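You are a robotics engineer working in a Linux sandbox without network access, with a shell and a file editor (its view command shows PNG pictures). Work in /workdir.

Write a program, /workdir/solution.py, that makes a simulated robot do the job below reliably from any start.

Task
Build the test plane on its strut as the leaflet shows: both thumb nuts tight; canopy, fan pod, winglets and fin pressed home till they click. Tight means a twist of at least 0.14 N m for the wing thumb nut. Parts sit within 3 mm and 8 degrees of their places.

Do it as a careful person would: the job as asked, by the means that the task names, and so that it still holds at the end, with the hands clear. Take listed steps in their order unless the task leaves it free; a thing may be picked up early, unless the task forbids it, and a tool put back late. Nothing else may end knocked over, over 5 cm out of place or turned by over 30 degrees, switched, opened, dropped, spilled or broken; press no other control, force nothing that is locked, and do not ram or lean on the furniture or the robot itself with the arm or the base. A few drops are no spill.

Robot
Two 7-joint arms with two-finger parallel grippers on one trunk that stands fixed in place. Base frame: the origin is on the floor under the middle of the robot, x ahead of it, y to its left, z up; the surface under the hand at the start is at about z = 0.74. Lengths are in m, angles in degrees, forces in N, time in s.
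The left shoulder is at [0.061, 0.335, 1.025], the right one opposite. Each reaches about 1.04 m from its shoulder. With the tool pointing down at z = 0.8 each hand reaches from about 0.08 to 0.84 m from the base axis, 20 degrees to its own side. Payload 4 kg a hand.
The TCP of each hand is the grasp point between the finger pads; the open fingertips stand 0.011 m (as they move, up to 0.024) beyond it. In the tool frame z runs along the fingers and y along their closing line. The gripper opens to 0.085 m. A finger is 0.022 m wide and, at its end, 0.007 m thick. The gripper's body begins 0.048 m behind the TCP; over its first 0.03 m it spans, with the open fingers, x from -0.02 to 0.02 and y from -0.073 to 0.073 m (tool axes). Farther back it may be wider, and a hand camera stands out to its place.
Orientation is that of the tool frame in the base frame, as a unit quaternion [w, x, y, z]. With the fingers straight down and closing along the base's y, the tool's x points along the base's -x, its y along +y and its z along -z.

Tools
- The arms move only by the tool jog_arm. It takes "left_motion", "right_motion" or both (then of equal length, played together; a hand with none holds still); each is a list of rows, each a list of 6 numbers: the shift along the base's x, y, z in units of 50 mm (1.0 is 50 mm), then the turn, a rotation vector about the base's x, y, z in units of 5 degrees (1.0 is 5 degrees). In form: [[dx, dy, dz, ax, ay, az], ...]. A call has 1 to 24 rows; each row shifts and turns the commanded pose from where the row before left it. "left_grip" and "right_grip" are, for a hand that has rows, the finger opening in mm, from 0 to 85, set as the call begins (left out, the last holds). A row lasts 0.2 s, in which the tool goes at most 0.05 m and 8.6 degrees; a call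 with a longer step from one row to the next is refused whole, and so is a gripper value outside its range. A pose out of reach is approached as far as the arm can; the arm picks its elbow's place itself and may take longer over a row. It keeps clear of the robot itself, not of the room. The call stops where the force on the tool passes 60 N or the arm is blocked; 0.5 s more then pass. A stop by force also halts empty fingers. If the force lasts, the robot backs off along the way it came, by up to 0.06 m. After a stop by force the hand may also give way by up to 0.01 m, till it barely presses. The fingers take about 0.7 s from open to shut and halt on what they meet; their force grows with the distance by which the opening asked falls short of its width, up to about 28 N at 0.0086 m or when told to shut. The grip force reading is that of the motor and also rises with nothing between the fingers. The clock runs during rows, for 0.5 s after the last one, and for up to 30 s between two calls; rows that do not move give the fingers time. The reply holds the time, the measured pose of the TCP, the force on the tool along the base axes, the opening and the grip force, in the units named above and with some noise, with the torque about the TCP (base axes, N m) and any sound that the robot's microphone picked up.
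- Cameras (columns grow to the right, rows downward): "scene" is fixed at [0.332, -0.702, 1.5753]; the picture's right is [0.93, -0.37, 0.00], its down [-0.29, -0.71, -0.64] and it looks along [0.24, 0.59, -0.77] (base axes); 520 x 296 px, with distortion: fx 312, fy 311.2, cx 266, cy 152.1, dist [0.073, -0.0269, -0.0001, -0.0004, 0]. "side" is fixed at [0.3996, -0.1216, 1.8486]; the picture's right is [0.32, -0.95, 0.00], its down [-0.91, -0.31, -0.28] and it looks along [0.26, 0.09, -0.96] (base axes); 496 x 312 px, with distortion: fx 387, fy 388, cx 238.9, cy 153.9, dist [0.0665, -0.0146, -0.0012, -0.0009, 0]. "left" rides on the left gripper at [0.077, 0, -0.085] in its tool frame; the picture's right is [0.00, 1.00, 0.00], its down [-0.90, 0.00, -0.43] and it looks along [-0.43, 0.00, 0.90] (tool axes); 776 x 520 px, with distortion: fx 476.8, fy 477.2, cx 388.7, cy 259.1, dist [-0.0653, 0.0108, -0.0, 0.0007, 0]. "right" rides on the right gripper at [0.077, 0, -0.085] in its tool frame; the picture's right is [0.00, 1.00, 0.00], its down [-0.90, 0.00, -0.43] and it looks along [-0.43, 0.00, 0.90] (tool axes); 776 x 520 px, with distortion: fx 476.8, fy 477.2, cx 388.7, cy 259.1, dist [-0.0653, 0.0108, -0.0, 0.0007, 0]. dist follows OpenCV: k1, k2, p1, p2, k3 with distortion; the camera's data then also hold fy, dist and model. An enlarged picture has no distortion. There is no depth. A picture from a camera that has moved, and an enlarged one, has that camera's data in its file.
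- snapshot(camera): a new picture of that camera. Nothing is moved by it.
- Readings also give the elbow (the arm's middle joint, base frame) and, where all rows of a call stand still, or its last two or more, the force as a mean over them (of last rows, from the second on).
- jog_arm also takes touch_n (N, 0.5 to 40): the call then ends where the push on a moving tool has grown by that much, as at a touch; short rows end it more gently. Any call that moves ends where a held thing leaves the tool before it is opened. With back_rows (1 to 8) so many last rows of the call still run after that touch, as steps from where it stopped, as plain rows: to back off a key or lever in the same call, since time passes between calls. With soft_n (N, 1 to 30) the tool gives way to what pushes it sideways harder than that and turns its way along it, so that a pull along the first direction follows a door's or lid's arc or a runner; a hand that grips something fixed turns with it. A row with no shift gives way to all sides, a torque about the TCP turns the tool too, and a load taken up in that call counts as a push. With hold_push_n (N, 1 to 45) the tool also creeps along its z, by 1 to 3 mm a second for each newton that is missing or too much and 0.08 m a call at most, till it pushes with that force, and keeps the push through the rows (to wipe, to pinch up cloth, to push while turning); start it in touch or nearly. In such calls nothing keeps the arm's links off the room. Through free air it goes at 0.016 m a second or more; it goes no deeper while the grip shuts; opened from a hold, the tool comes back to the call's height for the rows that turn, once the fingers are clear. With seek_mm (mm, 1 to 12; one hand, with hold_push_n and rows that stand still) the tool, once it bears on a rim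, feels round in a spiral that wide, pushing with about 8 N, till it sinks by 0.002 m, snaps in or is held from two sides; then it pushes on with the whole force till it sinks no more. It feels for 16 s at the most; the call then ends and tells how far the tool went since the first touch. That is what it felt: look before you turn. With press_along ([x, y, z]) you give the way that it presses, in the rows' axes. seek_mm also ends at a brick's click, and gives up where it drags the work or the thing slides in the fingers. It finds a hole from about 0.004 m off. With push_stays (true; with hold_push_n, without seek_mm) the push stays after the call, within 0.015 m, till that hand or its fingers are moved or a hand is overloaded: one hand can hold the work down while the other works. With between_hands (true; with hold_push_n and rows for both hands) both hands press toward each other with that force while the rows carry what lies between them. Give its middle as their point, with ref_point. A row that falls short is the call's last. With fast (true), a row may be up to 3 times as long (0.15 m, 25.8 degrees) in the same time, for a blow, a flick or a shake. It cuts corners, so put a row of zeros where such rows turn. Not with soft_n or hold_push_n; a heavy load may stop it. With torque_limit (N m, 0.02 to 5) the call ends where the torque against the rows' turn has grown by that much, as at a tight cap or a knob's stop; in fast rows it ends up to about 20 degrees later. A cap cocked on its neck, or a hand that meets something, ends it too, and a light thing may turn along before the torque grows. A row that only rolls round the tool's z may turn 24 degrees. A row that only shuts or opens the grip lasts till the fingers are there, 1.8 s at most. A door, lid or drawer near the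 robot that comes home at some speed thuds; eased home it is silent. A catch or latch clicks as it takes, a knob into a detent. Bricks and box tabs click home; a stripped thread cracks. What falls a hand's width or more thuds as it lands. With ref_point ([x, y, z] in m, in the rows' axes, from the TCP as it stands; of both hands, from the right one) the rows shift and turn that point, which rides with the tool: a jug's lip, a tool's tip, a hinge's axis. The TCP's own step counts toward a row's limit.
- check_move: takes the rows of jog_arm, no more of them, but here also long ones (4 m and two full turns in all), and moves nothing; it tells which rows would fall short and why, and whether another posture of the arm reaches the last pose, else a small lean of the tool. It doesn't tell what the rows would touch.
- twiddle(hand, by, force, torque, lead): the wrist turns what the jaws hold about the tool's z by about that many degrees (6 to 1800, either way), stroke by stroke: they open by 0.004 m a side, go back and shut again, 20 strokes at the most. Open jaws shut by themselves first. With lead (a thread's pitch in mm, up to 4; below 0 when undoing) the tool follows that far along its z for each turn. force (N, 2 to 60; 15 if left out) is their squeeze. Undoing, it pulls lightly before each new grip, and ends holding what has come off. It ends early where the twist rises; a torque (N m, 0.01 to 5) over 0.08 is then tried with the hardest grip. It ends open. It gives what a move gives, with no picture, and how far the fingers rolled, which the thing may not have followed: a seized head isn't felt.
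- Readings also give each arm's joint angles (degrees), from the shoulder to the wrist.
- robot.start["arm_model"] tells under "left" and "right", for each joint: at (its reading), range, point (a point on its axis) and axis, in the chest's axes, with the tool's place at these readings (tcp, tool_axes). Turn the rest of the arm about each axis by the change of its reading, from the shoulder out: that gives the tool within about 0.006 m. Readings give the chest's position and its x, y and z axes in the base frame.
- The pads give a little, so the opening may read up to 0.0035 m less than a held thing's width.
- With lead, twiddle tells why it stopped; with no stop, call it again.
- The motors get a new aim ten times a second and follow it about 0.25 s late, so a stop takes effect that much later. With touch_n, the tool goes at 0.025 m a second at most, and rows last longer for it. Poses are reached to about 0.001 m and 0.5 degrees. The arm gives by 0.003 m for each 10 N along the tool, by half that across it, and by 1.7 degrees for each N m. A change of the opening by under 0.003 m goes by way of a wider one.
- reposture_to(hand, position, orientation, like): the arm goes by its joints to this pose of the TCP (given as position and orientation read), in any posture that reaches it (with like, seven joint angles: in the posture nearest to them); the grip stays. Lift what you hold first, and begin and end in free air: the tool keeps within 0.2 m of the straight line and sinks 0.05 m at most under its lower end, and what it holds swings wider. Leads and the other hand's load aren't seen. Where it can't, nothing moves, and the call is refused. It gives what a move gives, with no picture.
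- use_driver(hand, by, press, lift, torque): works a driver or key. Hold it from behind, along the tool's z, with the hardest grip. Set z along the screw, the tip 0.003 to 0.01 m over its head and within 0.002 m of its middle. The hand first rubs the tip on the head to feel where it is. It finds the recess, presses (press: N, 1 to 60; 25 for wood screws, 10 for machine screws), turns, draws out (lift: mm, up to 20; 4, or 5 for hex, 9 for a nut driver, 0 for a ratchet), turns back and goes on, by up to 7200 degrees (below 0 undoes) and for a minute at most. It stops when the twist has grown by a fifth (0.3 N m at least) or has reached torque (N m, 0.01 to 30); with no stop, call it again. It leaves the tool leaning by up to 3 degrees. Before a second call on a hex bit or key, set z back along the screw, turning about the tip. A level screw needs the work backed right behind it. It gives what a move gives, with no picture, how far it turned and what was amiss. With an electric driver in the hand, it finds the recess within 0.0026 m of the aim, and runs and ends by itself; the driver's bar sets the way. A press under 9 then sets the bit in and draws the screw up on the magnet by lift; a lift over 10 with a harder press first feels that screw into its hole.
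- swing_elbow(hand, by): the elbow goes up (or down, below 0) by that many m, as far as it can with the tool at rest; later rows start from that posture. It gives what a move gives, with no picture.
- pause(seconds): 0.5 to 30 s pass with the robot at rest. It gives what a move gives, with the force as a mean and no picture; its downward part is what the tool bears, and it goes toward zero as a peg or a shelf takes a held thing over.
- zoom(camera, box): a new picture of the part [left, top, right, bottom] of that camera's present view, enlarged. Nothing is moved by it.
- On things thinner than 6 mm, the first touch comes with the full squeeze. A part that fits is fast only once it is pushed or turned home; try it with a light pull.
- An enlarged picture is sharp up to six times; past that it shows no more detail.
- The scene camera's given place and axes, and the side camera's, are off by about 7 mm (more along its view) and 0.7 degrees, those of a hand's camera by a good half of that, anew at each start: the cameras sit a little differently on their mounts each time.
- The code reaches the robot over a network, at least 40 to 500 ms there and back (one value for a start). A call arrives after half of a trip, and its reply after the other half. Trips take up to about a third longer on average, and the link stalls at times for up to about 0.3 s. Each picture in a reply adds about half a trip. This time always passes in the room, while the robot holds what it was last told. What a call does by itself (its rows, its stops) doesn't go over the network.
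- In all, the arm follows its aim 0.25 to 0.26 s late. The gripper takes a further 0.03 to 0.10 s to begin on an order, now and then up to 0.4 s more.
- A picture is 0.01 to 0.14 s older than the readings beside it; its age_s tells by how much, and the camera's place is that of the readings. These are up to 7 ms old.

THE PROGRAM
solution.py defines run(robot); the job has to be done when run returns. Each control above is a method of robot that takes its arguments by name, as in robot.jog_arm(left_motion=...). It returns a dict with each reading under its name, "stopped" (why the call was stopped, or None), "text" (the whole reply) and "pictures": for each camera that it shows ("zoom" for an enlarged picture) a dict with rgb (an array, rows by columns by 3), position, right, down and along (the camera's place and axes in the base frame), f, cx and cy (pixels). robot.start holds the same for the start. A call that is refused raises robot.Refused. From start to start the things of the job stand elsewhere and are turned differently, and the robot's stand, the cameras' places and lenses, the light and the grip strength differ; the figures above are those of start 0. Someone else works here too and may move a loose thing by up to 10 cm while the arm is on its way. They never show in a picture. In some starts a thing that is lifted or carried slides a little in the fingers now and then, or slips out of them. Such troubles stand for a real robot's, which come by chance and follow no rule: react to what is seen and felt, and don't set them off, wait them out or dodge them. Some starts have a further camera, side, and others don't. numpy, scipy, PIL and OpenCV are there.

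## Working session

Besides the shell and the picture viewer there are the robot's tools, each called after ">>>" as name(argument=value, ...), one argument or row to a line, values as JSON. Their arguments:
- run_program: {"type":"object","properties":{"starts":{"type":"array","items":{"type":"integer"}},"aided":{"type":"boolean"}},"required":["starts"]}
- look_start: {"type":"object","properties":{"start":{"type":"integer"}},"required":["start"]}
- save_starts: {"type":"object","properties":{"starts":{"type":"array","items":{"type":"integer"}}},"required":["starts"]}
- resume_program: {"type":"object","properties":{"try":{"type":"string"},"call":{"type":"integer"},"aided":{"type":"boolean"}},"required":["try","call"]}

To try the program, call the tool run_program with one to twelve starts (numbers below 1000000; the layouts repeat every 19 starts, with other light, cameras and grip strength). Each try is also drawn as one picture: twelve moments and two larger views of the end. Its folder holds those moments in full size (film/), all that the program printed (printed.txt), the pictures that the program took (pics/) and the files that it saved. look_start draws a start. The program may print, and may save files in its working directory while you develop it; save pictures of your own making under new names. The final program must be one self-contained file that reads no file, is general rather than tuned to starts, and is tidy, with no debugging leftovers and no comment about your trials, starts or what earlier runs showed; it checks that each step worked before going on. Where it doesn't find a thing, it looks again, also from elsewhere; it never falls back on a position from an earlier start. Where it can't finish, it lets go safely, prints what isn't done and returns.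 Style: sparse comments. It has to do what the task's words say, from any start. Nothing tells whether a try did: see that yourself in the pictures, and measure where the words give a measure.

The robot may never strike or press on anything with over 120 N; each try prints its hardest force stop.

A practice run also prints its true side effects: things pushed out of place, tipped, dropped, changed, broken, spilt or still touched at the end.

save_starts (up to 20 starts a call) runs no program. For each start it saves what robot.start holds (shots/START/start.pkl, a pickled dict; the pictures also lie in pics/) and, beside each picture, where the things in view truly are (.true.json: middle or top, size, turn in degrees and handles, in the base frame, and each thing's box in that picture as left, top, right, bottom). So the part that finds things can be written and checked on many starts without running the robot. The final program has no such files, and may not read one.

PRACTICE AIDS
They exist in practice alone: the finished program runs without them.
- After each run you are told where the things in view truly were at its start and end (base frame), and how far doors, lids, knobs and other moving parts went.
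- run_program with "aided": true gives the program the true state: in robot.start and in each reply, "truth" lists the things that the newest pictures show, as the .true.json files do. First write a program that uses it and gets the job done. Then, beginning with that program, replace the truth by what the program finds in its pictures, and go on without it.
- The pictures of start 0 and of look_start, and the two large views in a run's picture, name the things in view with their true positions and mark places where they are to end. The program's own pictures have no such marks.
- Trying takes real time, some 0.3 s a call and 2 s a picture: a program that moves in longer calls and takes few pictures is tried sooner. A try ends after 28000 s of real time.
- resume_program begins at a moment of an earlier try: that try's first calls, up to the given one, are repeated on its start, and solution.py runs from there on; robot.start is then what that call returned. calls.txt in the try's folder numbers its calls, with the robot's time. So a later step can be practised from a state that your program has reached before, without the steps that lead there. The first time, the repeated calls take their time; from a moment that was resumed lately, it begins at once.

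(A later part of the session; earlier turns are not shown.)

```bash
cd /workdir && cat src/a_geometry.py src/b_shapes.py
```

```text
"""Builds the test plane on its strut, step by step as the leaflet shows."""
import collections
import copy
import functools
import itertools

import cv2
import numpy as np
from scipy.spatial import ConvexHull
from scipy.spatial.transform import Rotation

MM, TABLE_Z = 0.001, 0.74
EX, EY, EZ = np.eye(3)
UPRIGHT = np.diag([1.0, -1.0, -1.0])


# ---------------------------------------------------------------- geometry

def cross(a, b):
    return np.array([a[1] * b[2] - a[2] * b[1], a[2] * b[0] - a[0] * b[2], a[0] * b[1] - a[1] * b[0]])


def turn(axis, degrees):
    return cv2.Rodrigues(np.radians(degrees) * np.asarray(axis, float))[0]


def rotvec(R):
    return Rotation.from_matrix(R).as_rotvec(degrees=True)


def norm(v):
    return np.sqrt(np.einsum("...i,...i", v, v))


def unit(v):
    return v / (norm(v)[..., None] + 1e-12)


def angle(a, b):
    return np.degrees(np.arctan2(norm(cross(a, b)), a @ b))


def swing(a, b):
    """The least turn that takes direction a to b."""
    axis = cross(a, b)
    return turn(unit(axis if norm(axis) > 1e-9 else cross(a, EY + 0.01)), angle(a, b))


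def heading(v):
    return np.degrees(np.arctan2(v[1], v[0]))


def within(points, low, high):
    inside = (points > low) & (points < high)
    return inside[:, 0] & inside[:, 1] & inside[:, 2]


def pose(p=(0, 0, 0), R=None):
    T = np.eye(4)
    T[:3, 3] = p
    if R is not None:
        T[:3, :3] = R
    return T


def inv(T):
    return pose(-T[:3, :3].T @ T[:3, 3], T[:3, :3].T)


def apply(T, points):
    return np.asarray(points) @ T[:3, :3].T + T[:3, 3]


def shifted(T, shift):
    return pose(shift) @ T


def turned(T, R, centre):
    return pose(centre, R) @ shifted(T, -centre)


def apart(A, B):
    """Distance and angle between two poses."""
    return norm(A[:3, 3] - B[:3, 3]), norm(rotvec(A[:3, :3] @ B[:3, :3].T))


class Solid:
    """The convex hull of points given in mm."""

    def __init__(self, points, colour="dark", edges=True):
        points = np.asarray(points, float) * MM
        self.hull = ConvexHull(points)
        self.corners = points[self.hull.vertices]
        self.planes = self.hull.equations[np.unique(self.hull.equations.round(5), axis=0, return_index=True)[1]]
        self.colour, self.has_edges = colour, edges

    def edges(self):
        hull = self.hull
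        for i, (face, others) in enumerate(zip(hull.simplices, hull.neighbors)):
            for k, j in enumerate(others):
                n1, n2 = hull.equations[i, :3], hull.equations[j, :3]
                if i < j and n1 @ n2 < 0.99999:
                    a, b = hull.points[np.delete(face, k)]
                    yield a, b, n1, n2, n1 @ n2 < 0.6

    def skin(self, gap):
        points = []
        for face in self.hull.points[self.hull.simplices]:
            sides = norm(face - np.roll(face, 1, 0))
            a, b, c = np.roll(face, 2 - sides.argmin(), 0)
            u, v = np.meshgrid(*(np.linspace(0, 1, int(1.5 * side / gap) + 2) for side in (sides.max(), sides.min())))
            points.append(a + np.outer(u, b - a) + np.outer(u * v, c - b))
        return np.vstack(points)


def box(x, y, z, colour="dark", edges=True):
    spans = [(-s, s) if np.isscalar(s) else s for s in (x, y, z)]
    return Solid(list(itertools.product(*spans)), colour, edges)


def ring(x, y, z, r, n=20):
    a = np.linspace(0, 2 * np.pi, n, endpoint=False)
    return np.c_[x + r * np.cos(a), y + r * np.sin(a), np.full(n, z)]


def rod(x, y, rings, colour="dark", edges=True, n=20):
    return Solid(np.vstack([ring(x, y, z, r, n) for z, r in rings]), colour, edges)


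def oblong(x, y, z, half_x, half_y, corner=0.0):
    if not corner:
        return np.array([[x + i * half_x, y + j * half_y, z] for i, j in ((1, 1), (-1, 1), (-1, -1), (1, -1))])
    points = []
    for k, centre in enumerate(oblong(x, y, z, half_x - corner, half_y - corner)):
        a = np.radians(90 * k + np.arange(0, 91, 30))
        points.append(centre + corner * np.c_[np.cos(a), np.sin(a), 0 * a])
    return np.vstack(points)


class Shape:
    """Convex solids, and marks: closed outlines that face along a normal."""

    def __init__(self, solids, marks=(), gap=1.5):
        self.solids = solids
        lines = [e for s in solids if s.has_edges for e in s.edges()]
        for outline, normal in marks:
            outline = np.asarray(outline) * MM
            lines += [(a, b, normal, normal, True) for a, b in zip(outline, np.roll(outline, 1, 0))]
        rows = []
        for a, b, n1, n2, sharp in lines:
            n = max(1, int(norm(b - a) / (gap * MM)))
            at = a + np.outer((np.arange(n) + 0.5) / n, b - a)
            rows.append(np.c_[at, np.tile(np.r_[unit(b - a), n1, n2, sharp], (n, 1))])
        rows = np.vstack(rows) if rows else np.zeros((0, 13))
        self.at, self.along, self.n1, self.n2 = (rows[:, i:i + 3] for i in (0, 3, 6, 9))
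        self.sharp = rows[:, 12] > 0
        self.corners = np.vstack([s.corners for s in solids])
        self.middle = (self.corners.min(0) + self.corners.max(0)) / 2
        self.radius = norm(self.corners - self.middle).max()
        self.colour = max(solids, key=lambda solid: solid.hull.volume).colour
        self.centres = np.array([(s.corners.min(0) + s.corners.max(0)) / 2 for s in solids])
        self.radii = np.array([norm(s.corners - c).max() for s, c in zip(solids, self.centres)])

    def skin(self):
        gap = 3 * MM
        points = np.vstack([self.corners] + [s.skin(gap) for s in self.solids])
        return points[np.unique(np.floor(points / gap) @ [1, 1e3, 1e6], return_index=True)[1]]

    def sample(self):
        return np.vstack([self.corners, self.skin[::len(self.skin) // 1500 + 1]])

    def size(self):
        """The mean area of its outline."""
        return ConvexHull(self.corners).area / 4

    def pieces(self):
        return [Shape([solid]) for solid in self.solids]

    def planes(self):
        return Solid(self.corners / MM).planes

    def distance(self, points):
        """How near the points come to its convex hull."""
        near = points[norm(points - self.middle) < self.radius + 0.01]
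        return np.min((near @ self.planes[:, :3].T + self.planes[:, 3]).max(1), initial=0.01)

    def stances(self):
        """The directions that may point up when it lies at rest."""
        planes = self.planes
        mass = np.average([s.corners.mean(0) for s in self.solids], 0, [s.hull.volume for s in self.solids])
        depths = planes @ np.r_[mass, 1]
        steady = ((mass - planes[:, :3] * depths[:, None]) @ planes[:, :3].T + planes[:, 3]).max(1) < 0.05 * MM
        found = [EZ]
        for up in -planes[steady, :3][np.argsort(-depths[steady])]:
            if all(angle(up, other) > 14 for other in found):
                found.append(up)
        return found

    def resting(self, up, yaw, point):
        """The pose in which it lies on the table with its middle over the point."""
        R = turn(EZ, yaw) @ swing(up, EZ)
        return pose(np.r_[(point - R @ self.middle)[:2], TABLE_Z - (self.corners @ up).min()], R)

    def landed(self, T, up):
        """The pose after it has settled on the table from T, with `up` upwards."""
        T = turned(T, swing(T[:3, :3] @ up, EZ), apply(T, self.middle))
        return shifted(T, EZ * (TABLE_Z - apply(T, self.corners)[:, 2].min()))

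    def hides(self, points, eye, grow=-0.3 * MM):
        """Which of the points are hidden from the eye (all in the shape's own frame)."""
        hidden = np.zeros(len(points), bool)
        way = eye - points
        to = self.centres[:, None] - points
        nearest = np.clip((to * way).sum(2) / (way ** 2).sum(1), 0, 1)
        passing = norm(nearest[..., None] * way - to) < self.radii[:, None] + abs(grow)
        for i in np.flatnonzero(passing.any(1)):
            solid, near = self.solids[i], np.flatnonzero(passing[i] & ~hidden)
            height = points[near] @ solid.planes[:, :3].T + solid.planes[:, 3] - grow
            rate = way[near] @ solid.planes[:, :3].T
            t = -height / np.where(np.abs(rate) < 1e-12, 1e-12, rate)
            enter = np.where(rate < 0, t, 0).max(1)
            leave = np.where(rate >= 0, t, 1).min(1)
            hidden[near] |= np.maximum(enter, 0) < leave
        return hidden

    def seen_edges(self, eye):
        way = unit(eye - self.at)
        f1, f2 = (self.n1 * way).sum(1), (self.n2 * way).sum(1)
        keep = np.flatnonzero((f1 * f2 < 0) | (self.sharp & (f1 > 0.05) & (f2 > 0.05)))
        return keep[~self.hides(self.at[keep], eye)]


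def joined(things, origin):
    """Several shapes at their poses as one, in the frame `origin`."""
    things = [(shape, inv(origin) @ T) for shape, T in things]
    whole = Shape([Solid(apply(T, s.corners) / MM, s.colour, False) for shape, T in things for s in shape.solids])
    whole.at = np.vstack([apply(T, shape.at) for shape, T in things])
    whole.along, whole.n1, whole.n2 = (np.vstack([getattr(shape, name) @ T[:3, :3].T for shape, T in things])
                                       for name in ("along", "n1", "n2"))
    whole.sharp = np.concatenate([shape.sharp for shape, _ in things])
    return whole


# ------------------------------------------------- the kit, in mm, x forward

def blade(outline, half, colour, edges=True):
    return Solid([(x, s * half, z) for x, z in outline for s in (1, -1)], colour, edges)


def tube(x0, x1, z, r, colour, edges=True):
    return Solid([(x, a, z + b) for a, b, _ in ring(0, 0, 0, r, 24) for x in (x0, x1)], colour, edges)


def brick(half_x, half_y, height, corner, colour):
    return Shape([Solid(np.vstack([oblong(0, 0, z, half_x, half_y, corner) for z in (0, height)]), colour)])


def fuselage_shape():
    def rib(x, half, top, depth):
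        return [(x, s * half * w, top - depth * d) for s in (1, -1) for w, d in ((0.8, 0), (1, 0.3), (1, 0.7), (0.6, 1))]

    body = (rib(-128, 9.5, 0, 15) + rib(-90, 17, 0, 26) + rib(-35, 24, 0, 36) + rib(138, 24, 0, 36)
            + rib(154, 20.5, -2, 31) + rib(166, 12, -6, 22))
    solids = [Solid(body, "white", False), Solid(rib(166, 12, -6, 22) + rib(177, 2, -15, 4), "orange", False),
              tube(-161, -128, -7, 5, "dark", False), box((-200.6, -160.9), 21.9, (-13.5, 0), "dark"),
              box((46.2, 139.9), 15.9, (0, 5.3), "wood"), box(60.2, 34.5, (-80, -74), "white", False),
              box(20, 7, (-74, -30), "white", False)]
    for s in (1, -1):
        solids += [box(24, sorted((s * 20.9, s * 48.1)), (-6, 0.01), "white"),
                   rod(STUD_X, s * STUD_Y, [(0, 2), (21, 2)], "white", False, 8),
                   rod(TAIL_X, s * 16, [(0, 2), (4, 2), (8, 0.8)], "white", False, 8)]
    holes = [(-56.35, 0, 0, 12, 6.1), (-92.4, 0, 0, 12, 6.1), (-117.5, 0, 0, 3, 3), (58.8, 0, 5.3, 7.35, 12.3),
             (93.05, 0, 5.3, 22.5, 11.8), (127.35, 0, 5.3, 7.3, 11.3), (TAIL_X, 0, 0, 10, 2.2)]
    return Shape(solids, [(oblong(*h), EZ) for h in holes], 2)


def wing_shape():
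    def rib(y, front, back, thick):
        foil = (0, .3), (.03, 0), (1, 0), (1, .08), (.7, .6), (.45, .93), (.3, 1), (.15, .88), (.05, .62)
        return [(front + (back - front) * u, y, thick * v) for u, v in foil]

    root, band, tip = (25.1, -33.2, 7.9), (19.4, -28.6, 7.5), (17.3, -26.9, 7.3)
    solids = [Solid(rib(50, *root) + rib(-50, *root) + rib(112, *band) + rib(-112, *band), "white"),
              Solid(np.r_[oblong(-2.2, 0, 22.6, 20, 9, 3), oblong(-2.2, 0, 2, 21, 9.5, 3)], "white")]
    marks = [(oblong(-2.1, 0, 22.6, 10, 2.8), EZ)]
    for s in (1, -1):
        solids += [Solid(rib(s * 112, *band) + rib(s * 135.2, *tip), "orange"),
                   box((-25.9, 16), sorted((s * 135.2, s * 147.2)), (0, 10.7), "orange")]
        marks += [(oblong(-4.1, s * 141.2, 10.7, 8.9, 2.6), EZ), (ring(0, s * STUD_Y, 9.2, 8.7), EZ),
                  (ring(0, s * STUD_Y, 9.2, 3, 12), EZ)]
    return Shape(solids, marks, 2)


def tailplane_shape():
    outline = (20.2, 22.1), (6.1, 62.3), (-18.1, 62.3), (-20.2, 22.1)
    plate = Solid([(x, s * y, z) for x, y in outline for s in (1, -1) for z in (0, 4.5)], "orange")
    return Shape([plate], [(oblong(0, 0, 4.5, 9.3, 2.2), EZ)] + [(ring(0, y, 4.5, 2.3, 12), EZ) for y in (16, -16)])


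def canopy_shape():
    front = (0, 50.4, 18.8), (8, 50.4, 18.8), (15.5, 47.4, 18.4), (20.4, 40.6, 16.3), (23, 30, 7)
    rear = (0, 50.4, 18.8), (16, 49.5, 18.8), (20.4, 44.7, 16.3), (23, 37, 7)
    levels = [oblong(s * x / 2, 0, z, x / 2, y, 5.4) for s, end in ((1, front), (-1, rear)) for z, x, y in end]
    return Shape([Solid(np.vstack(levels), "navy")], [(oblong(0, 0, 0, 47.9, 16.4), -EZ)])


def servo_shape():
    ears = [box(x, 5.9, (15, 17.1), "dark") for x in ((-16, -11.4), (11.4, 16))]
    labels = [box(8, y, (4, 11), "yellow", False) for y in ((-5.9, -5.8), (5.8, 5.9))]
    return Shape(ears + labels + [box(11.4, 5.9, (0, 22.4), "dark"), rod(5.5, 0, [(22.4, 5.7), (28, 5.7)], "dark"),
                         rod(5.5, 0, [(28, 5.7), (29.5, 5.7)], "white")], gap=1)


def rack_shape():
    return Shape([box(24, (-152, 72), (0, 17), "dark")], [(oblong(0, 50.3, 17, 10, 3.5), EZ)], 2)


STUD_X, STUD_Y, TAIL_X = 3.8, 38.0, -180.75
DECK_HEIGHT, THREAD_PITCH = 80 * MM, 0.8 * MM
FUSELAGE, RACK = fuselage_shape(), rack_shape()
SHAPES = {
    "nose weight": brick(7, 11, 22, 0.3, "yellow"),
    "battery": brick(22, 11.5, 29.5, 1.5, "yellow"),
    "receiver": brick(7, 12, 29.6, 1.2, "green"),
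    "servo": servo_shape(),
    "canopy": canopy_shape(),
    "tailplane": tailplane_shape(),
    "wing": wing_shape(),
    "thumb nut": Shape([rod(0, 0, [(3.5, 9.85), (11.6, 9.85)], "red", n=24), rod(0, 0, [(0, 6.2), (3.5, 6.2)], "red")],
                       [(ring(0, 0, 11.6, 2.9, 12), EZ)]),
    "winglet": Shape([blade([(-16, 6.3), (16, 6.3), (-7.8, 38.1), (-21.1, 38.1)], 2, "red"),
                      box(8, 2, (0, 6.3), "red")], gap=1),
    "fan pod": Shape([tube(-20, 14, 31, 15, "dark"), tube(14, 21.1, 31, 15.4, "orange"),
                      box(13.7, 4.5, (10.4, 17), "dark"), box(9, 2.4, (0, 10.4), "dark")]),
    "aerial": Shape([rod(0, 0, [(9.6, 4.9), (24.5, 4.9), (29.3, 3.3)], "dark"),
                     rod(0, 0, [(29.3, 3.3), (54, 2.9), (56, 1.8)], "dark"),
                     rod(0, 0, [(0, 2.4), (9.6, 2.4)], "yellow")], gap=1),
    "fin": Shape([blade([(-20, 12.4), (20, 12.4), (-6, 68.5), (-24, 68.5)], 2, "navy"),
                  box(9, 2, (0, 12.4), "navy")], gap=1),
}
# Only these marks tell the top of a brick from its bottom.
LABELS = {"battery": Shape([box(1, 1, 1, edges=False)], [(ring(x, 0, 29.5, 1.55, 12), EZ) for x in (17.2, -17.2)]),
          "receiver": Shape([box(1, 1, 1, edges=False)], [(oblong(0, 0, 29.6, 2.5, 1.3), EZ)], 0.5)}


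# ---------------------------------------------------------------- the hand

CAMERA_IN_TOOL = pose([0.0768, 0, -0.0843], turn(EY, -25.42) @ turn(EZ, 90))


def tip_beyond(opening):
    """How far the fingertips stand beyond the TCP (mm) at this opening (mm)."""
    return np.sqrt(57.15 ** 2 - (opening / 2 - 6) ** 2) - 32.4


@functools.cache
def gripper(opening, whole=True):
    """The fingers in the tool frame, with or without the wrist and camera behind them."""
    w, tip = opening / 2, tip_beyond(opening)
    elbow = 68 + w * 0.12, -62 - w * 0.55

    def link(half, *outline):
        return [Solid([(x, s * y, z) for y, z in outline for x in (half, -half)], edges=False) for s in (1, -1)]

    pad = [(x * a, u, tip - h) for a, h in ((7, 0), (9.8, 1.2), (11, 4), (11, 37.5)) for x in (1, -1) for u in (0, 6.7)]
    solids = [Solid([(x, s * (w + u), z) for x, u, z in pad], edges=False) for s in (1, -1)]
    solids += link(13, (w + 6, tip - 6), (w + 12, tip - 6), (w + 14, tip - 12), (w + 14, tip - 40), (w + 6, tip - 40))
    solids += link(18, (w, tip - 38), (w + 14, tip - 38), (w + 32, tip - 45), (w + 33, tip - 56), elbow,
                   (elbow[0] - 6, elbow[1] - 10), (30, -100), (5, -85), (w - 1, tip - 50))
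    if whole:
        camera = [(x, y, z) for x, z in ((63, -95), (89, -81), (100, -104), (73, -116), (38, -126), (38, -114))
                  for y in (21, -21)]
        solids += [box(19.5, 32, (-100, -49), edges=False), rod(0, 0, [(-98, 39), (-310, 44)], edges=False, n=12),
                   Solid(camera, edges=False), box((-57, 82), 47, (-168, -140), edges=False),
                   box((-56, -35), 20, (-120, -78), edges=False)]
    return Shape(solids)
```

```bash
cd /workdir && cat src/c_vision.py
```

```text
# ------------------------------------------------------------------ vision

# Log ratios red/green and green/blue against the mat, with their spreads.
COLOURS = {"mat": (0, 0, 0.07, 0.06), "white": (0.33, 0.02, 0.06, 0.05), "dark": (0.3, -0.03, 0.07, 0.06),
           "wood": (0.4, 0.21, 0.05, 0.06), "navy": (0.12, -0.3, 0.14, 0.08), "green": (-0.33, 0.32, 0.17, 0.09),
           "red": (1.35, 0.09, 0.3, 0.09), "orange": (0.98, 0.62, 0.14, 0.16), "yellow": (0.45, 0.85, 0.13, 0.24)}
CODE = {name: i for i, name in enumerate(COLOURS)}
ALIKE = np.eye(len(COLOURS))
ALIKE[CODE["navy"], CODE["dark"]] = ALIKE[CODE["white"], CODE["dark"]] = ALIKE[CODE["wood"], CODE["white"]] = 0.4
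KIN = [{"dark", "navy"}, {"red", "orange"}, {"orange", "yellow"}, {"green"}, {"white", "wood"}]
BLANK = 255


class View:
    """A picture with its camera; `mount` is the correction to the camera's stated pose."""

    def __init__(self, picture, mount, blockers=()):
        axes = np.array([picture["right"], picture["down"], picture["along"]]).T
        self.stated = pose(picture["position"], Rotation.from_matrix(axes).as_matrix())
        self.f = np.array([picture["f"], picture.get("fy", picture["f"])])
        self.c = np.array([picture["cx"], picture["cy"]])
        self.dist = np.array(picture.get("dist", np.zeros(5)), float)
        self.rgb = picture["rgb"]
        self.size = np.array(self.rgb.shape[1::-1])
        self.mount, self.blockers = mount, list(blockers)
        self.nudge = np.zeros(3)
        self._tones = {}

    @property
    def T(self):
        return shifted(self.stated @ self.mount, self.nudge)

    def coarse(self, point, pixel):
        """The view scaled down so that a pixel spans that length at the point."""
        n = max(1, int(pixel * self.f[0] / norm(point - self.T[:3, 3])))
        view = copy.copy(self)
        view.colours = self.colours[::n, ::n]
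        view.f, view.c, view.size = self.f / n, self.c / n, np.array(view.colours.shape[::-1])
        return view

    def project(self, points):
        q = apply(inv(self.T), points)
        n = q[..., :2] / np.maximum(q[..., 2:], 1e-3)
        x, y = np.clip(n[..., 0], -2, 2), np.clip(n[..., 1], -2, 2)
        k1, k2, p1, p2 = self.dist[:4]
        r2 = x * x + y * y
        k = 1 + k1 * np.minimum(r2, 1.5) + k2 * np.minimum(r2, 1.5) ** 2
        return np.stack([x * k + 2 * p1 * x * y + p2 * (r2 + 2 * x * x),
                         y * k + 2 * p2 * x * y + p1 * (r2 + 2 * y * y)], -1) * self.f + self.c

    def on_level(self, pixels, z):
        K = np.array([[self.f[0], 0, self.c[0]], [0, self.f[1], self.c[1]], [0, 0, 1]])
        n = cv2.undistortPoints(np.array(pixels, float).reshape(-1, 1, 2), K, self.dist)[:, 0]
        T = self.T
        rays = np.c_[n, np.ones(len(n))] @ T[:3, :3].T
        return T[:3, 3] + rays * ((z - T[2, 3]) / np.minimum(rays[:, 2], -1e-3))[:, None]

    def inside(self, pixels, border=2):
        return np.all((pixels >= border) & (pixels < self.size - 1 - border), axis=-1)

    def hidden(self, points, others=()):
        hidden = ~self.inside(self.project(points))
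        for shape, T in self.blockers + list(others):
            back = inv(T)
            hidden |= shape.hides(apply(back, points), apply(back, self.T[:3, 3]), 0.3 * MM)
        return hidden

    def tones(self, blur):
        """Log brightness and two colour contrasts, which shadows change little."""
        if blur not in self._tones:
            logs = np.log(cv2.GaussianBlur(self.rgb.astype(np.float32), (0, 0), blur) + 40)
            mix = np.array([[0.33, 0.33, 0.33], [1.0, -1.0, 0], [0.5, 0.5, -1.0]], np.float32)
            self._tones[blur] = logs @ mix.T
        return self._tones[blur]

    def colours(self):
        logs = np.log(cv2.GaussianBlur(self.rgb.astype(np.float32), (0, 0), 0.6) + 8)
        teal = (logs[..., 1] - logs[..., 0] > 0.15) & (np.abs(logs[..., 1] - logs[..., 2]) < 0.22)
        logs -= np.median(logs[teal], axis=0) if teal.mean() > 0.02 else np.log([85, 120, 118])
        a, b = logs[..., 0] - logs[..., 1], logs[..., 1] - logs[..., 2]
        codes = np.argmin([((a - a0) / sa) ** 2 + ((b - b0) / sb) ** 2 + 2 * np.log(sa * sb)
                           for a0, b0, sa, sb in COLOURS.values()], axis=0).astype(np.uint8)
        light = logs.mean(2)
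        plain = (codes == CODE["white"]) | (codes == CODE["dark"]) | ((codes == CODE["mat"]) & (light < -1.15))
        codes[plain] = np.where(light > 0, CODE["white"], CODE["dark"])[plain]
        return codes

    def paint(self, shape, T, canvas, origin=0):
        """Draws the shape's solids in their colour codes, the nearer over the farther."""
        eye = apply(inv(T), self.T[:3, 3])
        pixels = (8 * (self.project(apply(T, shape.corners)) - origin)).astype(np.int32)
        pieces = zip(shape.solids, np.split(pixels, np.cumsum([len(s.corners) for s in shape.solids])))
        for solid, corners in sorted(pieces, key=lambda piece: -norm(piece[0].corners.mean(0) - eye)):
            cv2.fillConvexPoly(canvas, cv2.convexHull(corners), CODE[solid.colour], shift=3)
        return canvas

    def uncovered(self, others):
        """The pixels that are hidden neither by the fingers nor by the other things."""
        canvas = np.full(self.size[::-1], BLANK, np.uint8)
        for shape, T in self.blockers:
            self.paint(shape, T, canvas)
        canvas = cv2.erode(canvas, np.ones((7, 7)))
        for shape, T in others:
            if apply(inv(self.T), T[:3, 3])[2] > 0:
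                self.paint(shape, T, canvas)
        return cv2.erode(canvas, np.ones((5, 5))) == BLANK

    def patch(self, shape, T, free):
        """The shape drawn, the picture's colours and the free pixels, cut out with a border; and the cut's corner."""
        pixels = self.project(apply(T, shape.corners))
        border = int(6 * MM * self.f[0] / norm(T[:3, 3] - self.T[:3, 3])) + 1
        x0, y0 = low = np.clip(pixels.min(0) - border, 0, self.size).astype(int)
        x1, y1 = np.clip(pixels.max(0) + border + 1, 0, self.size).astype(int)
        drawn = np.full((y1 - y0, x1 - x0), BLANK, np.uint8)
        if drawn.size:
            self.paint(shape, T, drawn, low)
        return drawn, self.colours[y0:y1, x0:x1], free[y0:y1, x0:x1], low, border


def likeness(sights, shape, T, on_mat=True):
    """How well the colours in (view, free pixels) pairs agree with the shape, 0 to 1, and the area seen of it."""
    odd = np.full(len(COLOURS), 0.5 * on_mat)
    odd[[CODE[s.colour] for s in shape.solids]], odd[CODE["mat"]] = on_mat, 0
    right, area, spilt = np.zeros(len(COLOURS)), np.zeros(len(COLOURS)), 0
    for view, free in sights:
        drawn, colours, free, _, border = view.patch(shape, T, free)
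        inner = (drawn != BLANK) & free
        if inner.any():
            around = cv2.blur((drawn != BLANK).astype(np.float32), (2 * border - 1,) * 2) > 0.001
            pixel = (norm(T[:3, 3] - view.T[:3, 3]) / view.f[0]) ** 2
            right += np.bincount(drawn[inner], ALIKE[drawn[inner], colours[inner]], len(COLOURS)) * pixel
            area += np.bincount(drawn[inner], None, len(COLOURS)) * pixel
            spilt += odd[colours[around & free & ~inner]].sum() * pixel
    worst = np.min((right + 15 * MM ** 2) / (0.4 * area + 15 * MM ** 2), initial=1) if on_mat else 1
    return worst * right.sum() / (area.sum() + spilt + 20 * MM ** 2), area.sum()


def blobs(view, free, colours, height, on_mat=True):
    """Connected patches of the colours: their areas, and their middles on the level of `height`."""
    mask = (np.isin(view.colours, [CODE[c] for c in colours]) & free).astype(np.uint8)
    mask = cv2.morphologyEx(cv2.morphologyEx(mask, cv2.MORPH_CLOSE, np.ones((3, 3))), cv2.MORPH_OPEN, np.ones((3, 3)))
    count, labels, stats, middles = cv2.connectedComponentsWithStats(mask)
    rim = cv2.dilate(labels.astype(np.float32), np.ones((9, 9))).astype(int) * (free & (labels == 0))
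    green = np.bincount(rim[view.colours == CODE["mat"]], None, count) / (np.bincount(rim.ravel(), None, count) + 1)
    points = view.on_level(middles.clip(0, view.size), height)
    areas = stats[:, cv2.CC_STAT_AREA] * (norm(points - view.T[:3, 3]) / view.f[0]) ** 2
    return [(areas[i], points[i]) for i in range(1, count) if green[i] > 0.45 or not on_mat]


def onto_blob(view, free, shape, T, colours, point):
    """Slides the shape over the table until what is visible of its colours has its middle at the point."""
    for _ in range(3):
        drawn, _, clear, origin, _ = view.patch(shape, T, free)
        rows, columns = np.nonzero(np.isin(drawn, [CODE[c] for c in colours]) & clear)
        if not len(rows):
            break
        shift = point - view.on_level(origin + [columns.mean(), rows.mean()], point[2])[0]
        T = shifted(T, shift)
        if norm(shift) < 3 * MM:
            break
    return T


def find_edges(view, shape, T, reach, others=()):
    """For the shape's visible edge points: the picture's edge nearest to each, across the edge."""
    eye = view.T[:3, 3]
    seen = shape.seen_edges(apply(inv(T), eye))
    seen = seen[~view.hidden(apply(T, shape.at[seen]), others)]
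    at, along = apply(T, shape.at[seen]), shape.along[seen] @ T[:3, :3].T
    pixels = view.project(at)
    tangent = view.project(at + 0.1 * MM * along) - pixels
    scale = view.f[0] / norm(apply(T, shape.middle) - eye)
    keep = norm(tangent) > 0.025 * MM * scale
    seen, at, pixels, tangent = seen[keep], at[keep], pixels[keep], unit(tangent[keep])
    if len(at) < 3:
        return None
    normal = tangent[:, ::-1] * [1, -1]
    span = max(reach * scale, 2.0)
    blur = 0.7 if span < 8 else 1.2 if span < 20 else 2.4
    step = max(0.5, span / 16)
    offsets = np.arange(-int(span / step) - 2, int(span / step) + 3) * step
    profile = 0
    for slide in (-1.5, 0, 1.5):
        grid = ((pixels + slide * blur * tangent)[:, None] + offsets[:, None] * normal[:, None]).astype(np.float32)
        profile = profile + cv2.remap(view.tones(blur), grid[..., 0], grid[..., 1], cv2.INTER_LINEAR,
                                      borderMode=cv2.BORDER_REPLICATE) / 3
    slope = norm(profile[:, 2:] - profile[:, :-2]) / (2 * step) * blur
    before, middle, after = slope[:, :-2], slope[:, 1:-1], slope[:, 2:]
    offsets = offsets[2:-2]
    merit = np.where((middle >= before) & (middle > after), np.sqrt(middle), 0) * np.exp(-0.7 * (offsets / span) ** 2)
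    best = np.arange(len(at)), merit.argmax(1)
    bend = before[best] - 2 * middle[best] + after[best]
    offset = offsets[best[1]] + step * np.clip(0.5 * (before[best] - after[best]) / np.minimum(bend, -1e-9), -1, 1)
    strength = np.where(merit[best] > 0, np.clip((middle[best] - 0.006) / 0.03, 0, 1), 0)
    return dict(seen=seen, at=at, pixels=pixels, normal=normal, offset=offset, strength=strength, scale=scale)


class Fit:
    def __init__(self, T, score, count, spread):
        self.T, self.score, self.count, self.spread = T, score, count, spread


def fit_edges(views, shape, T, slack, reaches, others=(), mount_slack=None, nudge=0.0):
    """Moves the shape onto the edges in the views. `slack` holds, column by column, the shifts and turns
    (m, rad) that may be expected. With `mount_slack`, the camera's mount is fitted as well."""
    slack = np.diag(slack) if np.ndim(slack) == 1 else slack
    k = slack.shape[1]
    total = np.zeros(k + 6 + 3 * len(views))
    for reach in reaches:
        found = [find_edges(v, shape, T, reach * MM, others) for v in views]
        centre = apply(T, shape.middle)
        rows = []
        for i, (view, e) in enumerate(zip(views, found)):
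            if e is None:
                continue
            C = view.T
            J = np.stack([((view.project(e["at"] + 1e-4 * a) - e["pixels"]) * e["normal"]).sum(1) for a in np.eye(3)], 1)
            J /= 1e-4 * e["scale"]
            A = np.zeros((len(J), len(total)))
            A[:, :k] = np.c_[J, np.cross(e["at"] - centre, J)] @ slack
            if mount_slack is not None:
                A[:, k:k + 6] = -np.c_[J @ C[:3, :3], np.cross(e["at"] - C[:3, 3], J) @ C[:3, :3]] * mount_slack
            A[:, k + 6 + 3 * i:k + 9 + 3 * i] = -J * nudge
            rows.append(np.c_[A, e["offset"] / e["scale"], e["strength"]])
        if not rows:
            return Fit(T, 0.0, 0, np.inf)
        rows = np.vstack(rows)
        A, r, strength = rows[:, :-2], rows[:, -2], rows[:, -1]
        step = np.zeros(len(total))
        for width in np.array([0.8, 0.5, 0.35, 0.3, 0.3]) * reach * MM:
            w = strength / (1 + ((r - A @ step) / width) ** 2) ** 2 / max(2 * width, 0.6 * MM) ** 2
            H = A.T @ (A * w[:, None]) + np.eye(len(total))
            step = np.linalg.solve(H, A.T @ (w * r) - total)
        total += step
        move = slack @ step[:k]
        T = shifted(turned(T, turn(move[3:], np.degrees(1)), centre), move[:3])
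        if mount_slack is not None:
            move = step[k:k + 6] * mount_slack
            views[0].mount[:] = views[0].mount @ pose(move[:3], turn(move[3:], np.degrees(1)))
        for i, view in enumerate(views):
            view.nudge = view.nudge + nudge * step[k + 6 + 3 * i:k + 9 + 3 * i]
    score = np.mean(np.minimum(1, 2 * strength) * np.exp(-0.5 * ((r - A @ step) / (0.4 * MM)) ** 2))
    spread = np.sqrt(np.diag(slack @ np.linalg.inv(H)[:k, :k] @ slack.T))
    return Fit(T, score, len(r), spread)
```

```bash
cd /workdir && cat src/d_hand.py
```

```text
# ------------------------------------------------------------------ motion

class Trouble(Exception):
    """A step did not work; it may be tried again."""


STILL = [0.0] * 6
TRAVEL_Z, STEEPEST = 0.97, 72


def rows_between(A, B, speed=48 * MM):
    shift, spin = B[:3, 3] - A[:3, 3], rotvec(B[:3, :3] @ A[:3, :3].T)
    if norm(shift) < 1e-5 and norm(spin) < 0.01:
        return []
    n = int(np.ceil(max(norm(shift) / speed, norm(spin) / 8.4)))
    return [[float(v) for v in np.r_[shift / n / 0.05, spin / n / 5]]] * n


def nearest_on(path, point):
    spots = [a + (b - a) * np.clip((point - a) @ (b - a) / (norm(b - a) ** 2 + 1e-12), 0, 1) for a, b in zip(path, path[1:])]
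    return min(spots, key=lambda spot: norm(spot - point))


class Hand:
    """One arm with its gripper and camera. `aim` follows the commanded pose of the tool."""
    UPPER, FORE, WRIST = 0.4210, 0.3145, 0.3095

    def __init__(self, robot, side, start):
        self.robot, self.side = robot, side
        model = start["arm_model"][side]
        joints = apply(pose(start["chest position"], np.array(start["chest axes"]).T), model["point"])
        self.mirror = -np.sign(model["axis"][0][2])
        self.shoulder = np.r_[joints[0, :2], joints[1, 2]]
        self.home = pose(self.shoulder + [0.24, 0, 0.03], UPRIGHT)
        self.mount, self.offset = np.eye(4), np.zeros(3)
        self.lens = View(start["pictures"][side], self.mount)
        self.heard, self.failed, self.holding = [], [], False
        self.take(robot.start)
        self.aim, self.aim_known = self.at, False

    def arm(self, T):
        """From the shoulder to the wrist, for one pose or many."""
        return T[..., :3, 3] - self.WRIST * T[..., :3, 2] - self.shoulder

    def spare(self, T):
        """By how much the arm could stretch further."""
        return self.UPPER + self.FORE - norm(self.arm(T))

    def posture(self, T):
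        """The joint angles with the elbow up, and whether the wrist is then bent the usual way."""
        x, y, z = np.moveaxis(self.arm(T), -1, 0)
        a, b = self.UPPER, self.FORE
        c = np.clip(np.sqrt(x * x + y * y + z * z), 0.25, a + b - 1e-6)
        pan = np.arctan2(y, x)
        lean = np.arccos(np.clip(z / c, -1, 1)) - np.arccos((a * a + c * c - b * b) / (2 * a * c))
        bend = np.pi - np.arccos((a * a + b * b - c * c) / (2 * a * b))
        forearm = Rotation.from_euler("zy", np.c_[np.ravel(-pan), np.ravel(-lean - bend)]).as_matrix()
        M = forearm.reshape(T.shape[:-2] + (3, 3)) @ T[..., :3, :3]
        wrist = np.degrees(np.stack([np.arctan2(M[..., 1, 2], M[..., 0, 2]), np.arccos(np.clip(M[..., 2, 2], -1, 1)),
                                     np.arctan2(-M[..., 2, 1], M[..., 2, 0])], -1))
        usual = np.all(np.abs(wrist - [0, 62.5, 0]) < [110, 50.5, 145], -1) & (c > 0.3) & (self.spare(T) > 0)
        flipped = (wrist * [1, -1, 1] + [0, 180, 0]) % 360 - 180
        wrist = np.where((usual | (np.abs(wrist).max(-1) <= np.abs(flipped).max(-1)))[..., None], wrist, flipped)
        joints = np.concatenate([np.degrees(np.stack([-pan, lean, 0 * pan, bend], -1)), wrist], -1)
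        return joints * np.resize([self.mirror, 1], 7), usual

    def within_reach(self, T, spare=6 * MM):
        """The pose, drawn towards the shoulder as far as the arm's length demands."""
        arm, T = self.arm(T), T.copy()
        room = np.sqrt(np.maximum((self.UPPER + self.FORE - spare) ** 2 - arm[..., 2] ** 2, 0))
        T[..., :2, 3] += arm[..., :2] * np.minimum(room / norm(arm[..., :2]) - 1, 0)[..., None]
        return T

    def overhead(self, T):
        T = T.copy()
        T[..., 2, 3] = np.maximum(T[..., 2, 3], TRAVEL_Z)
        return self.within_reach(T, 20 * MM)

    def strain(self, T):
        """What it costs the arm to work at a pose: more where it has failed before, infinite where it cannot."""
        spare, arm, tilt = self.spare(T), self.arm(T), np.degrees(np.arccos(np.clip(-T[..., 2, 2], -1, 1)))
        inwards = -np.sign(self.shoulder[1]) * np.degrees(np.arctan2(arm[..., 1], arm[..., 0]))
        joints, usual = self.posture(np.array([T, self.overhead(T)]))
        able = (spare > 7 * MM) & (tilt < STEEPEST) & (inwards > -70) & (inwards < 58)
        able &= np.all(np.abs(joints[..., 3:]) < [138, 150, 113, 150], (0, -1))
        cost = tilt / 50 + 15 * np.maximum(0.025 - spare, 0) + np.maximum(inwards - 35, 0) / 100 + 1.5 * ~usual.all(0)
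        for F in self.failed:
            cost += (norm((T - F)[..., :3, 3]) < 0.09) & (np.einsum("...ij,ij", T[..., :3, :3], F[:3, :3]) > 2.94)
        return np.where(able, cost, np.inf)

    def take(self, reply):
        self.reply = reply
        w, x, y, z = reply[self.side + "_orientation"]
        self.at = pose(reply[self.side + "_position"] - self.offset, Rotation.from_quat([x, y, z, w]).as_matrix())
        self.opening = reply[self.side + "_grip_width"] / MM
        self.joints = np.array(reply[self.side + "_joint angles"])
        self.force = np.array(reply[self.side + "_ft_force"])
        self.heard += [line[7:] for line in reply["text"].splitlines() if line.startswith("heard: ")]
        return reply

    def call(self, control, **arguments):
        try:
            return self.take(getattr(self.robot, control)(**arguments))
        except self.robot.Refused as error:
            self.aim, self.aim_known = self.at, False
            raise Trouble(f"the {self.side} arm refuses: {error}") from error

    def jog(self, rows, grip=None, **options):
        for i in range(0, len(rows), 24):
            options[self.side + "_motion"] = rows[i:i + 24]
            if grip is not None:
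                options[self.side + "_grip"], self.holding = float(np.clip(grip, 0, 85)), grip == 0
            if self.call("jog_arm", **options)["stopped"]:
                break

    def follow(self, legs, grip=None, rest=1, **options):
        """Goes through (pose, step length) pairs on straight lines; tells whether it got to the last."""
        poses = [self.aim] + [T for T, _ in legs]
        rows = [row for A, (B, speed) in zip(poses, legs) for row in rows_between(A, B, speed)]
        self.jog(rows + [STILL] * max(rest, not rows), grip, **options)
        distance, turning = apart(self.at, poses[-1])
        if "on the row's line" in self.reply["text"]:
            self.aim = pose(nearest_on([T[:3, 3] for T in poses], self.at[:3, 3]), self.at[:3, :3])
        elif self.reply["stopped"] or "out of reach" in self.reply["text"]:
            self.aim, self.aim_known = self.at, False
        else:
            self.aim = poses[-1].copy()
            if norm(self.force) < 3:
                self.aim[:3, :3] = turn(rotvec(self.at[:3, :3] @ self.aim[:3, :3].T), 0.3) @ self.aim[:3, :3]
        return not self.reply["stopped"] and distance < 7 * MM and turning < 2.5

    def line(self, T, speed=25 * MM, **options):
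        return self.follow([(T, speed)], **options)

    def home_in(self, T, tolerance):
        """Every move ends a little off its aim, so small ones follow until one ends close enough."""
        for _ in range(4):
            if apart(self.at, T)[0] > tolerance:
                self.line(shifted(self.aim, 0.6 * (T - self.at)[:3, 3]), 2 * MM, rest=0)

    def grip(self, opening):
        self.jog([STILL], opening)

    def push(self, direction, force, **options):
        self.jog([STILL] * 6, hold_push_n=force, press_along=direction.tolist(), **options)
        self.aim, self.aim_known = self.at, False

    def roll(self, degrees, grip, **options):
        """Sets the fingers, then turns the tool about its own axis; tells whether it got all the way."""
        n = int(abs(degrees) / 23) + 1
        self.jog([STILL] * 2 + [STILL[:3] + (self.aim[:3, 2] * degrees / n / 5).tolist()] * n, grip, **options)
        self.aim = self.at if self.reply["stopped"] else self.aim @ pose(R=turn(EZ, degrees))
        return not self.reply["stopped"]

    def twist(self, torque):
        """Gives what is between the fingers up to a quarter turn; tells whether it met the torque."""
        reply = self.call("twiddle", hand=self.side, by=90, lead=THREAD_PITCH / MM, torque=torque)
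        self.aim, self.aim_known = self.at, False
        return "torque asked" in reply["text"]

    def reposture(self, T):
        x, y, z, w = Rotation.from_matrix(T[:3, :3]).as_quat()
        self.call("reposture_to", hand=self.side, position=(T[:3, 3] + self.offset).tolist(), orientation=[w, x, y, z],
                  like=self.posture(T)[0].tolist())
        self.aim_known = not self.reply["stopped"]
        self.aim = T if self.aim_known else self.at

    def crossing(self, A, B):
        """Poses from A to B, turning the way round that keeps the last joint within its range. The tool's lean
        turns along, so that a load stays level, if the wrist allows."""
        first, last = (rotvec(swing(-EZ, T[:3, 2])) for T in (A, B))
        start, end = (heading(turn(lean, -1) @ T[:3, 0]) for lean, T in ((first, A), (last, B)))
        before, after = self.posture(np.array([A, B]))[0]
        expected = heading(self.arm(B)) - heading(self.arm(A)) - self.mirror * (after - before)[6]
        yaw = end - start + 360 * np.round((expected - end + start) / 360)
        for along in (yaw, 0):
            change = turn(EZ, -along) @ last - first
            n = int(np.ceil(max(1, norm(B[:3, 3] - A[:3, 3]) / 0.044, np.hypot(yaw, norm(change)) / 8)))
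            route = [self.within_reach(pose(A[:3, 3] + u * (B - A)[:3, 3], turn(turn(EZ, u * along) @ (first + u * change), 1)
                                            @ turn(EZ, start + u * yaw) @ UPRIGHT)) for u in np.arange(1, n + 1) / n]
            if self.posture(np.array(route))[1].all():
                break
        return route

    def travel(self, way_in, way_out=(), grip=None):
        """Leaves by one list of poses, crosses at the travelling height and comes in by another."""
        start, end = self.overhead(([self.aim] + list(way_out))[-1]), self.overhead(way_in[0])
        straight = self.posture(np.array([start, end]))[1].all() and self.joints[5] > 0
        legs = [(T, 15 * MM) for T in way_out] + [(start, 35 * MM)]
        arrived = self.follow(legs + [(T, 48 * MM) for T in self.crossing(start, end) if straight], grip, rest=0)
        if self.reply["stopped"] or self.at[2, 3] < TRAVEL_Z - 0.05:
            self.failed.append(way_in[-1])
            raise Trouble(f"the {self.side} hand was stopped on its way")
        if not (straight and arrived and self.aim_known and abs(self.joints[2]) < 18):
            self.reposture(end)
        if apart(end, way_in[-1])[0] > 0.1 * MM and not self.follow([(T, 30 * MM) for T in way_in]):
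            self.failed.append(way_in[-1])
            raise Trouble(f"the {self.side} hand does not get there")

    def picture(self, target=None, radius=0.0):
        """A view of the hand's camera, enlarged around the target if there is one."""
        if target is None:
            picture = self.robot.snapshot(camera=self.side)["pictures"][self.side]
        else:
            lens = self.lens
            lens.stated = self.at @ CAMERA_IN_TOOL
            share = radius * lens.f[0] / norm(target - lens.T[:3, 3]) / (lens.size[1] / 2)
            half = lens.size / 2 * np.clip(share, 0.25, 1)
            centre = np.clip(lens.project(target), half, lens.size - half)
            reply = self.robot.zoom(camera=self.side, box=[int(v) for v in np.r_[centre - half, centre + half]])
            picture = reply["pictures"]["zoom"]
        view = View(picture, self.mount)
        view.stated = shifted(view.stated, -self.offset)
        view.blockers = [(gripper(round(self.opening), False), self.at)]
        return view

    def viewpoint(self, target, distance, yaw, lean=0):
        """A pose from which the camera looks at the target, leaning outwards as far as needed."""
        outwards = unit(cross(target - self.shoulder, EZ))
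        for more in range(0, 61, 5):
            R = turn(outwards, more) @ turn(EZ, yaw) @ UPRIGHT @ turn(EY, lean)
            T = pose(target - R @ apply(CAMERA_IN_TOOL, EZ * distance), R)
            if self.spare(T) > 0.03 and self.strain(T) < np.inf and self.posture(np.array([T, self.overhead(T)]))[1].all():
                return T
        return None
```

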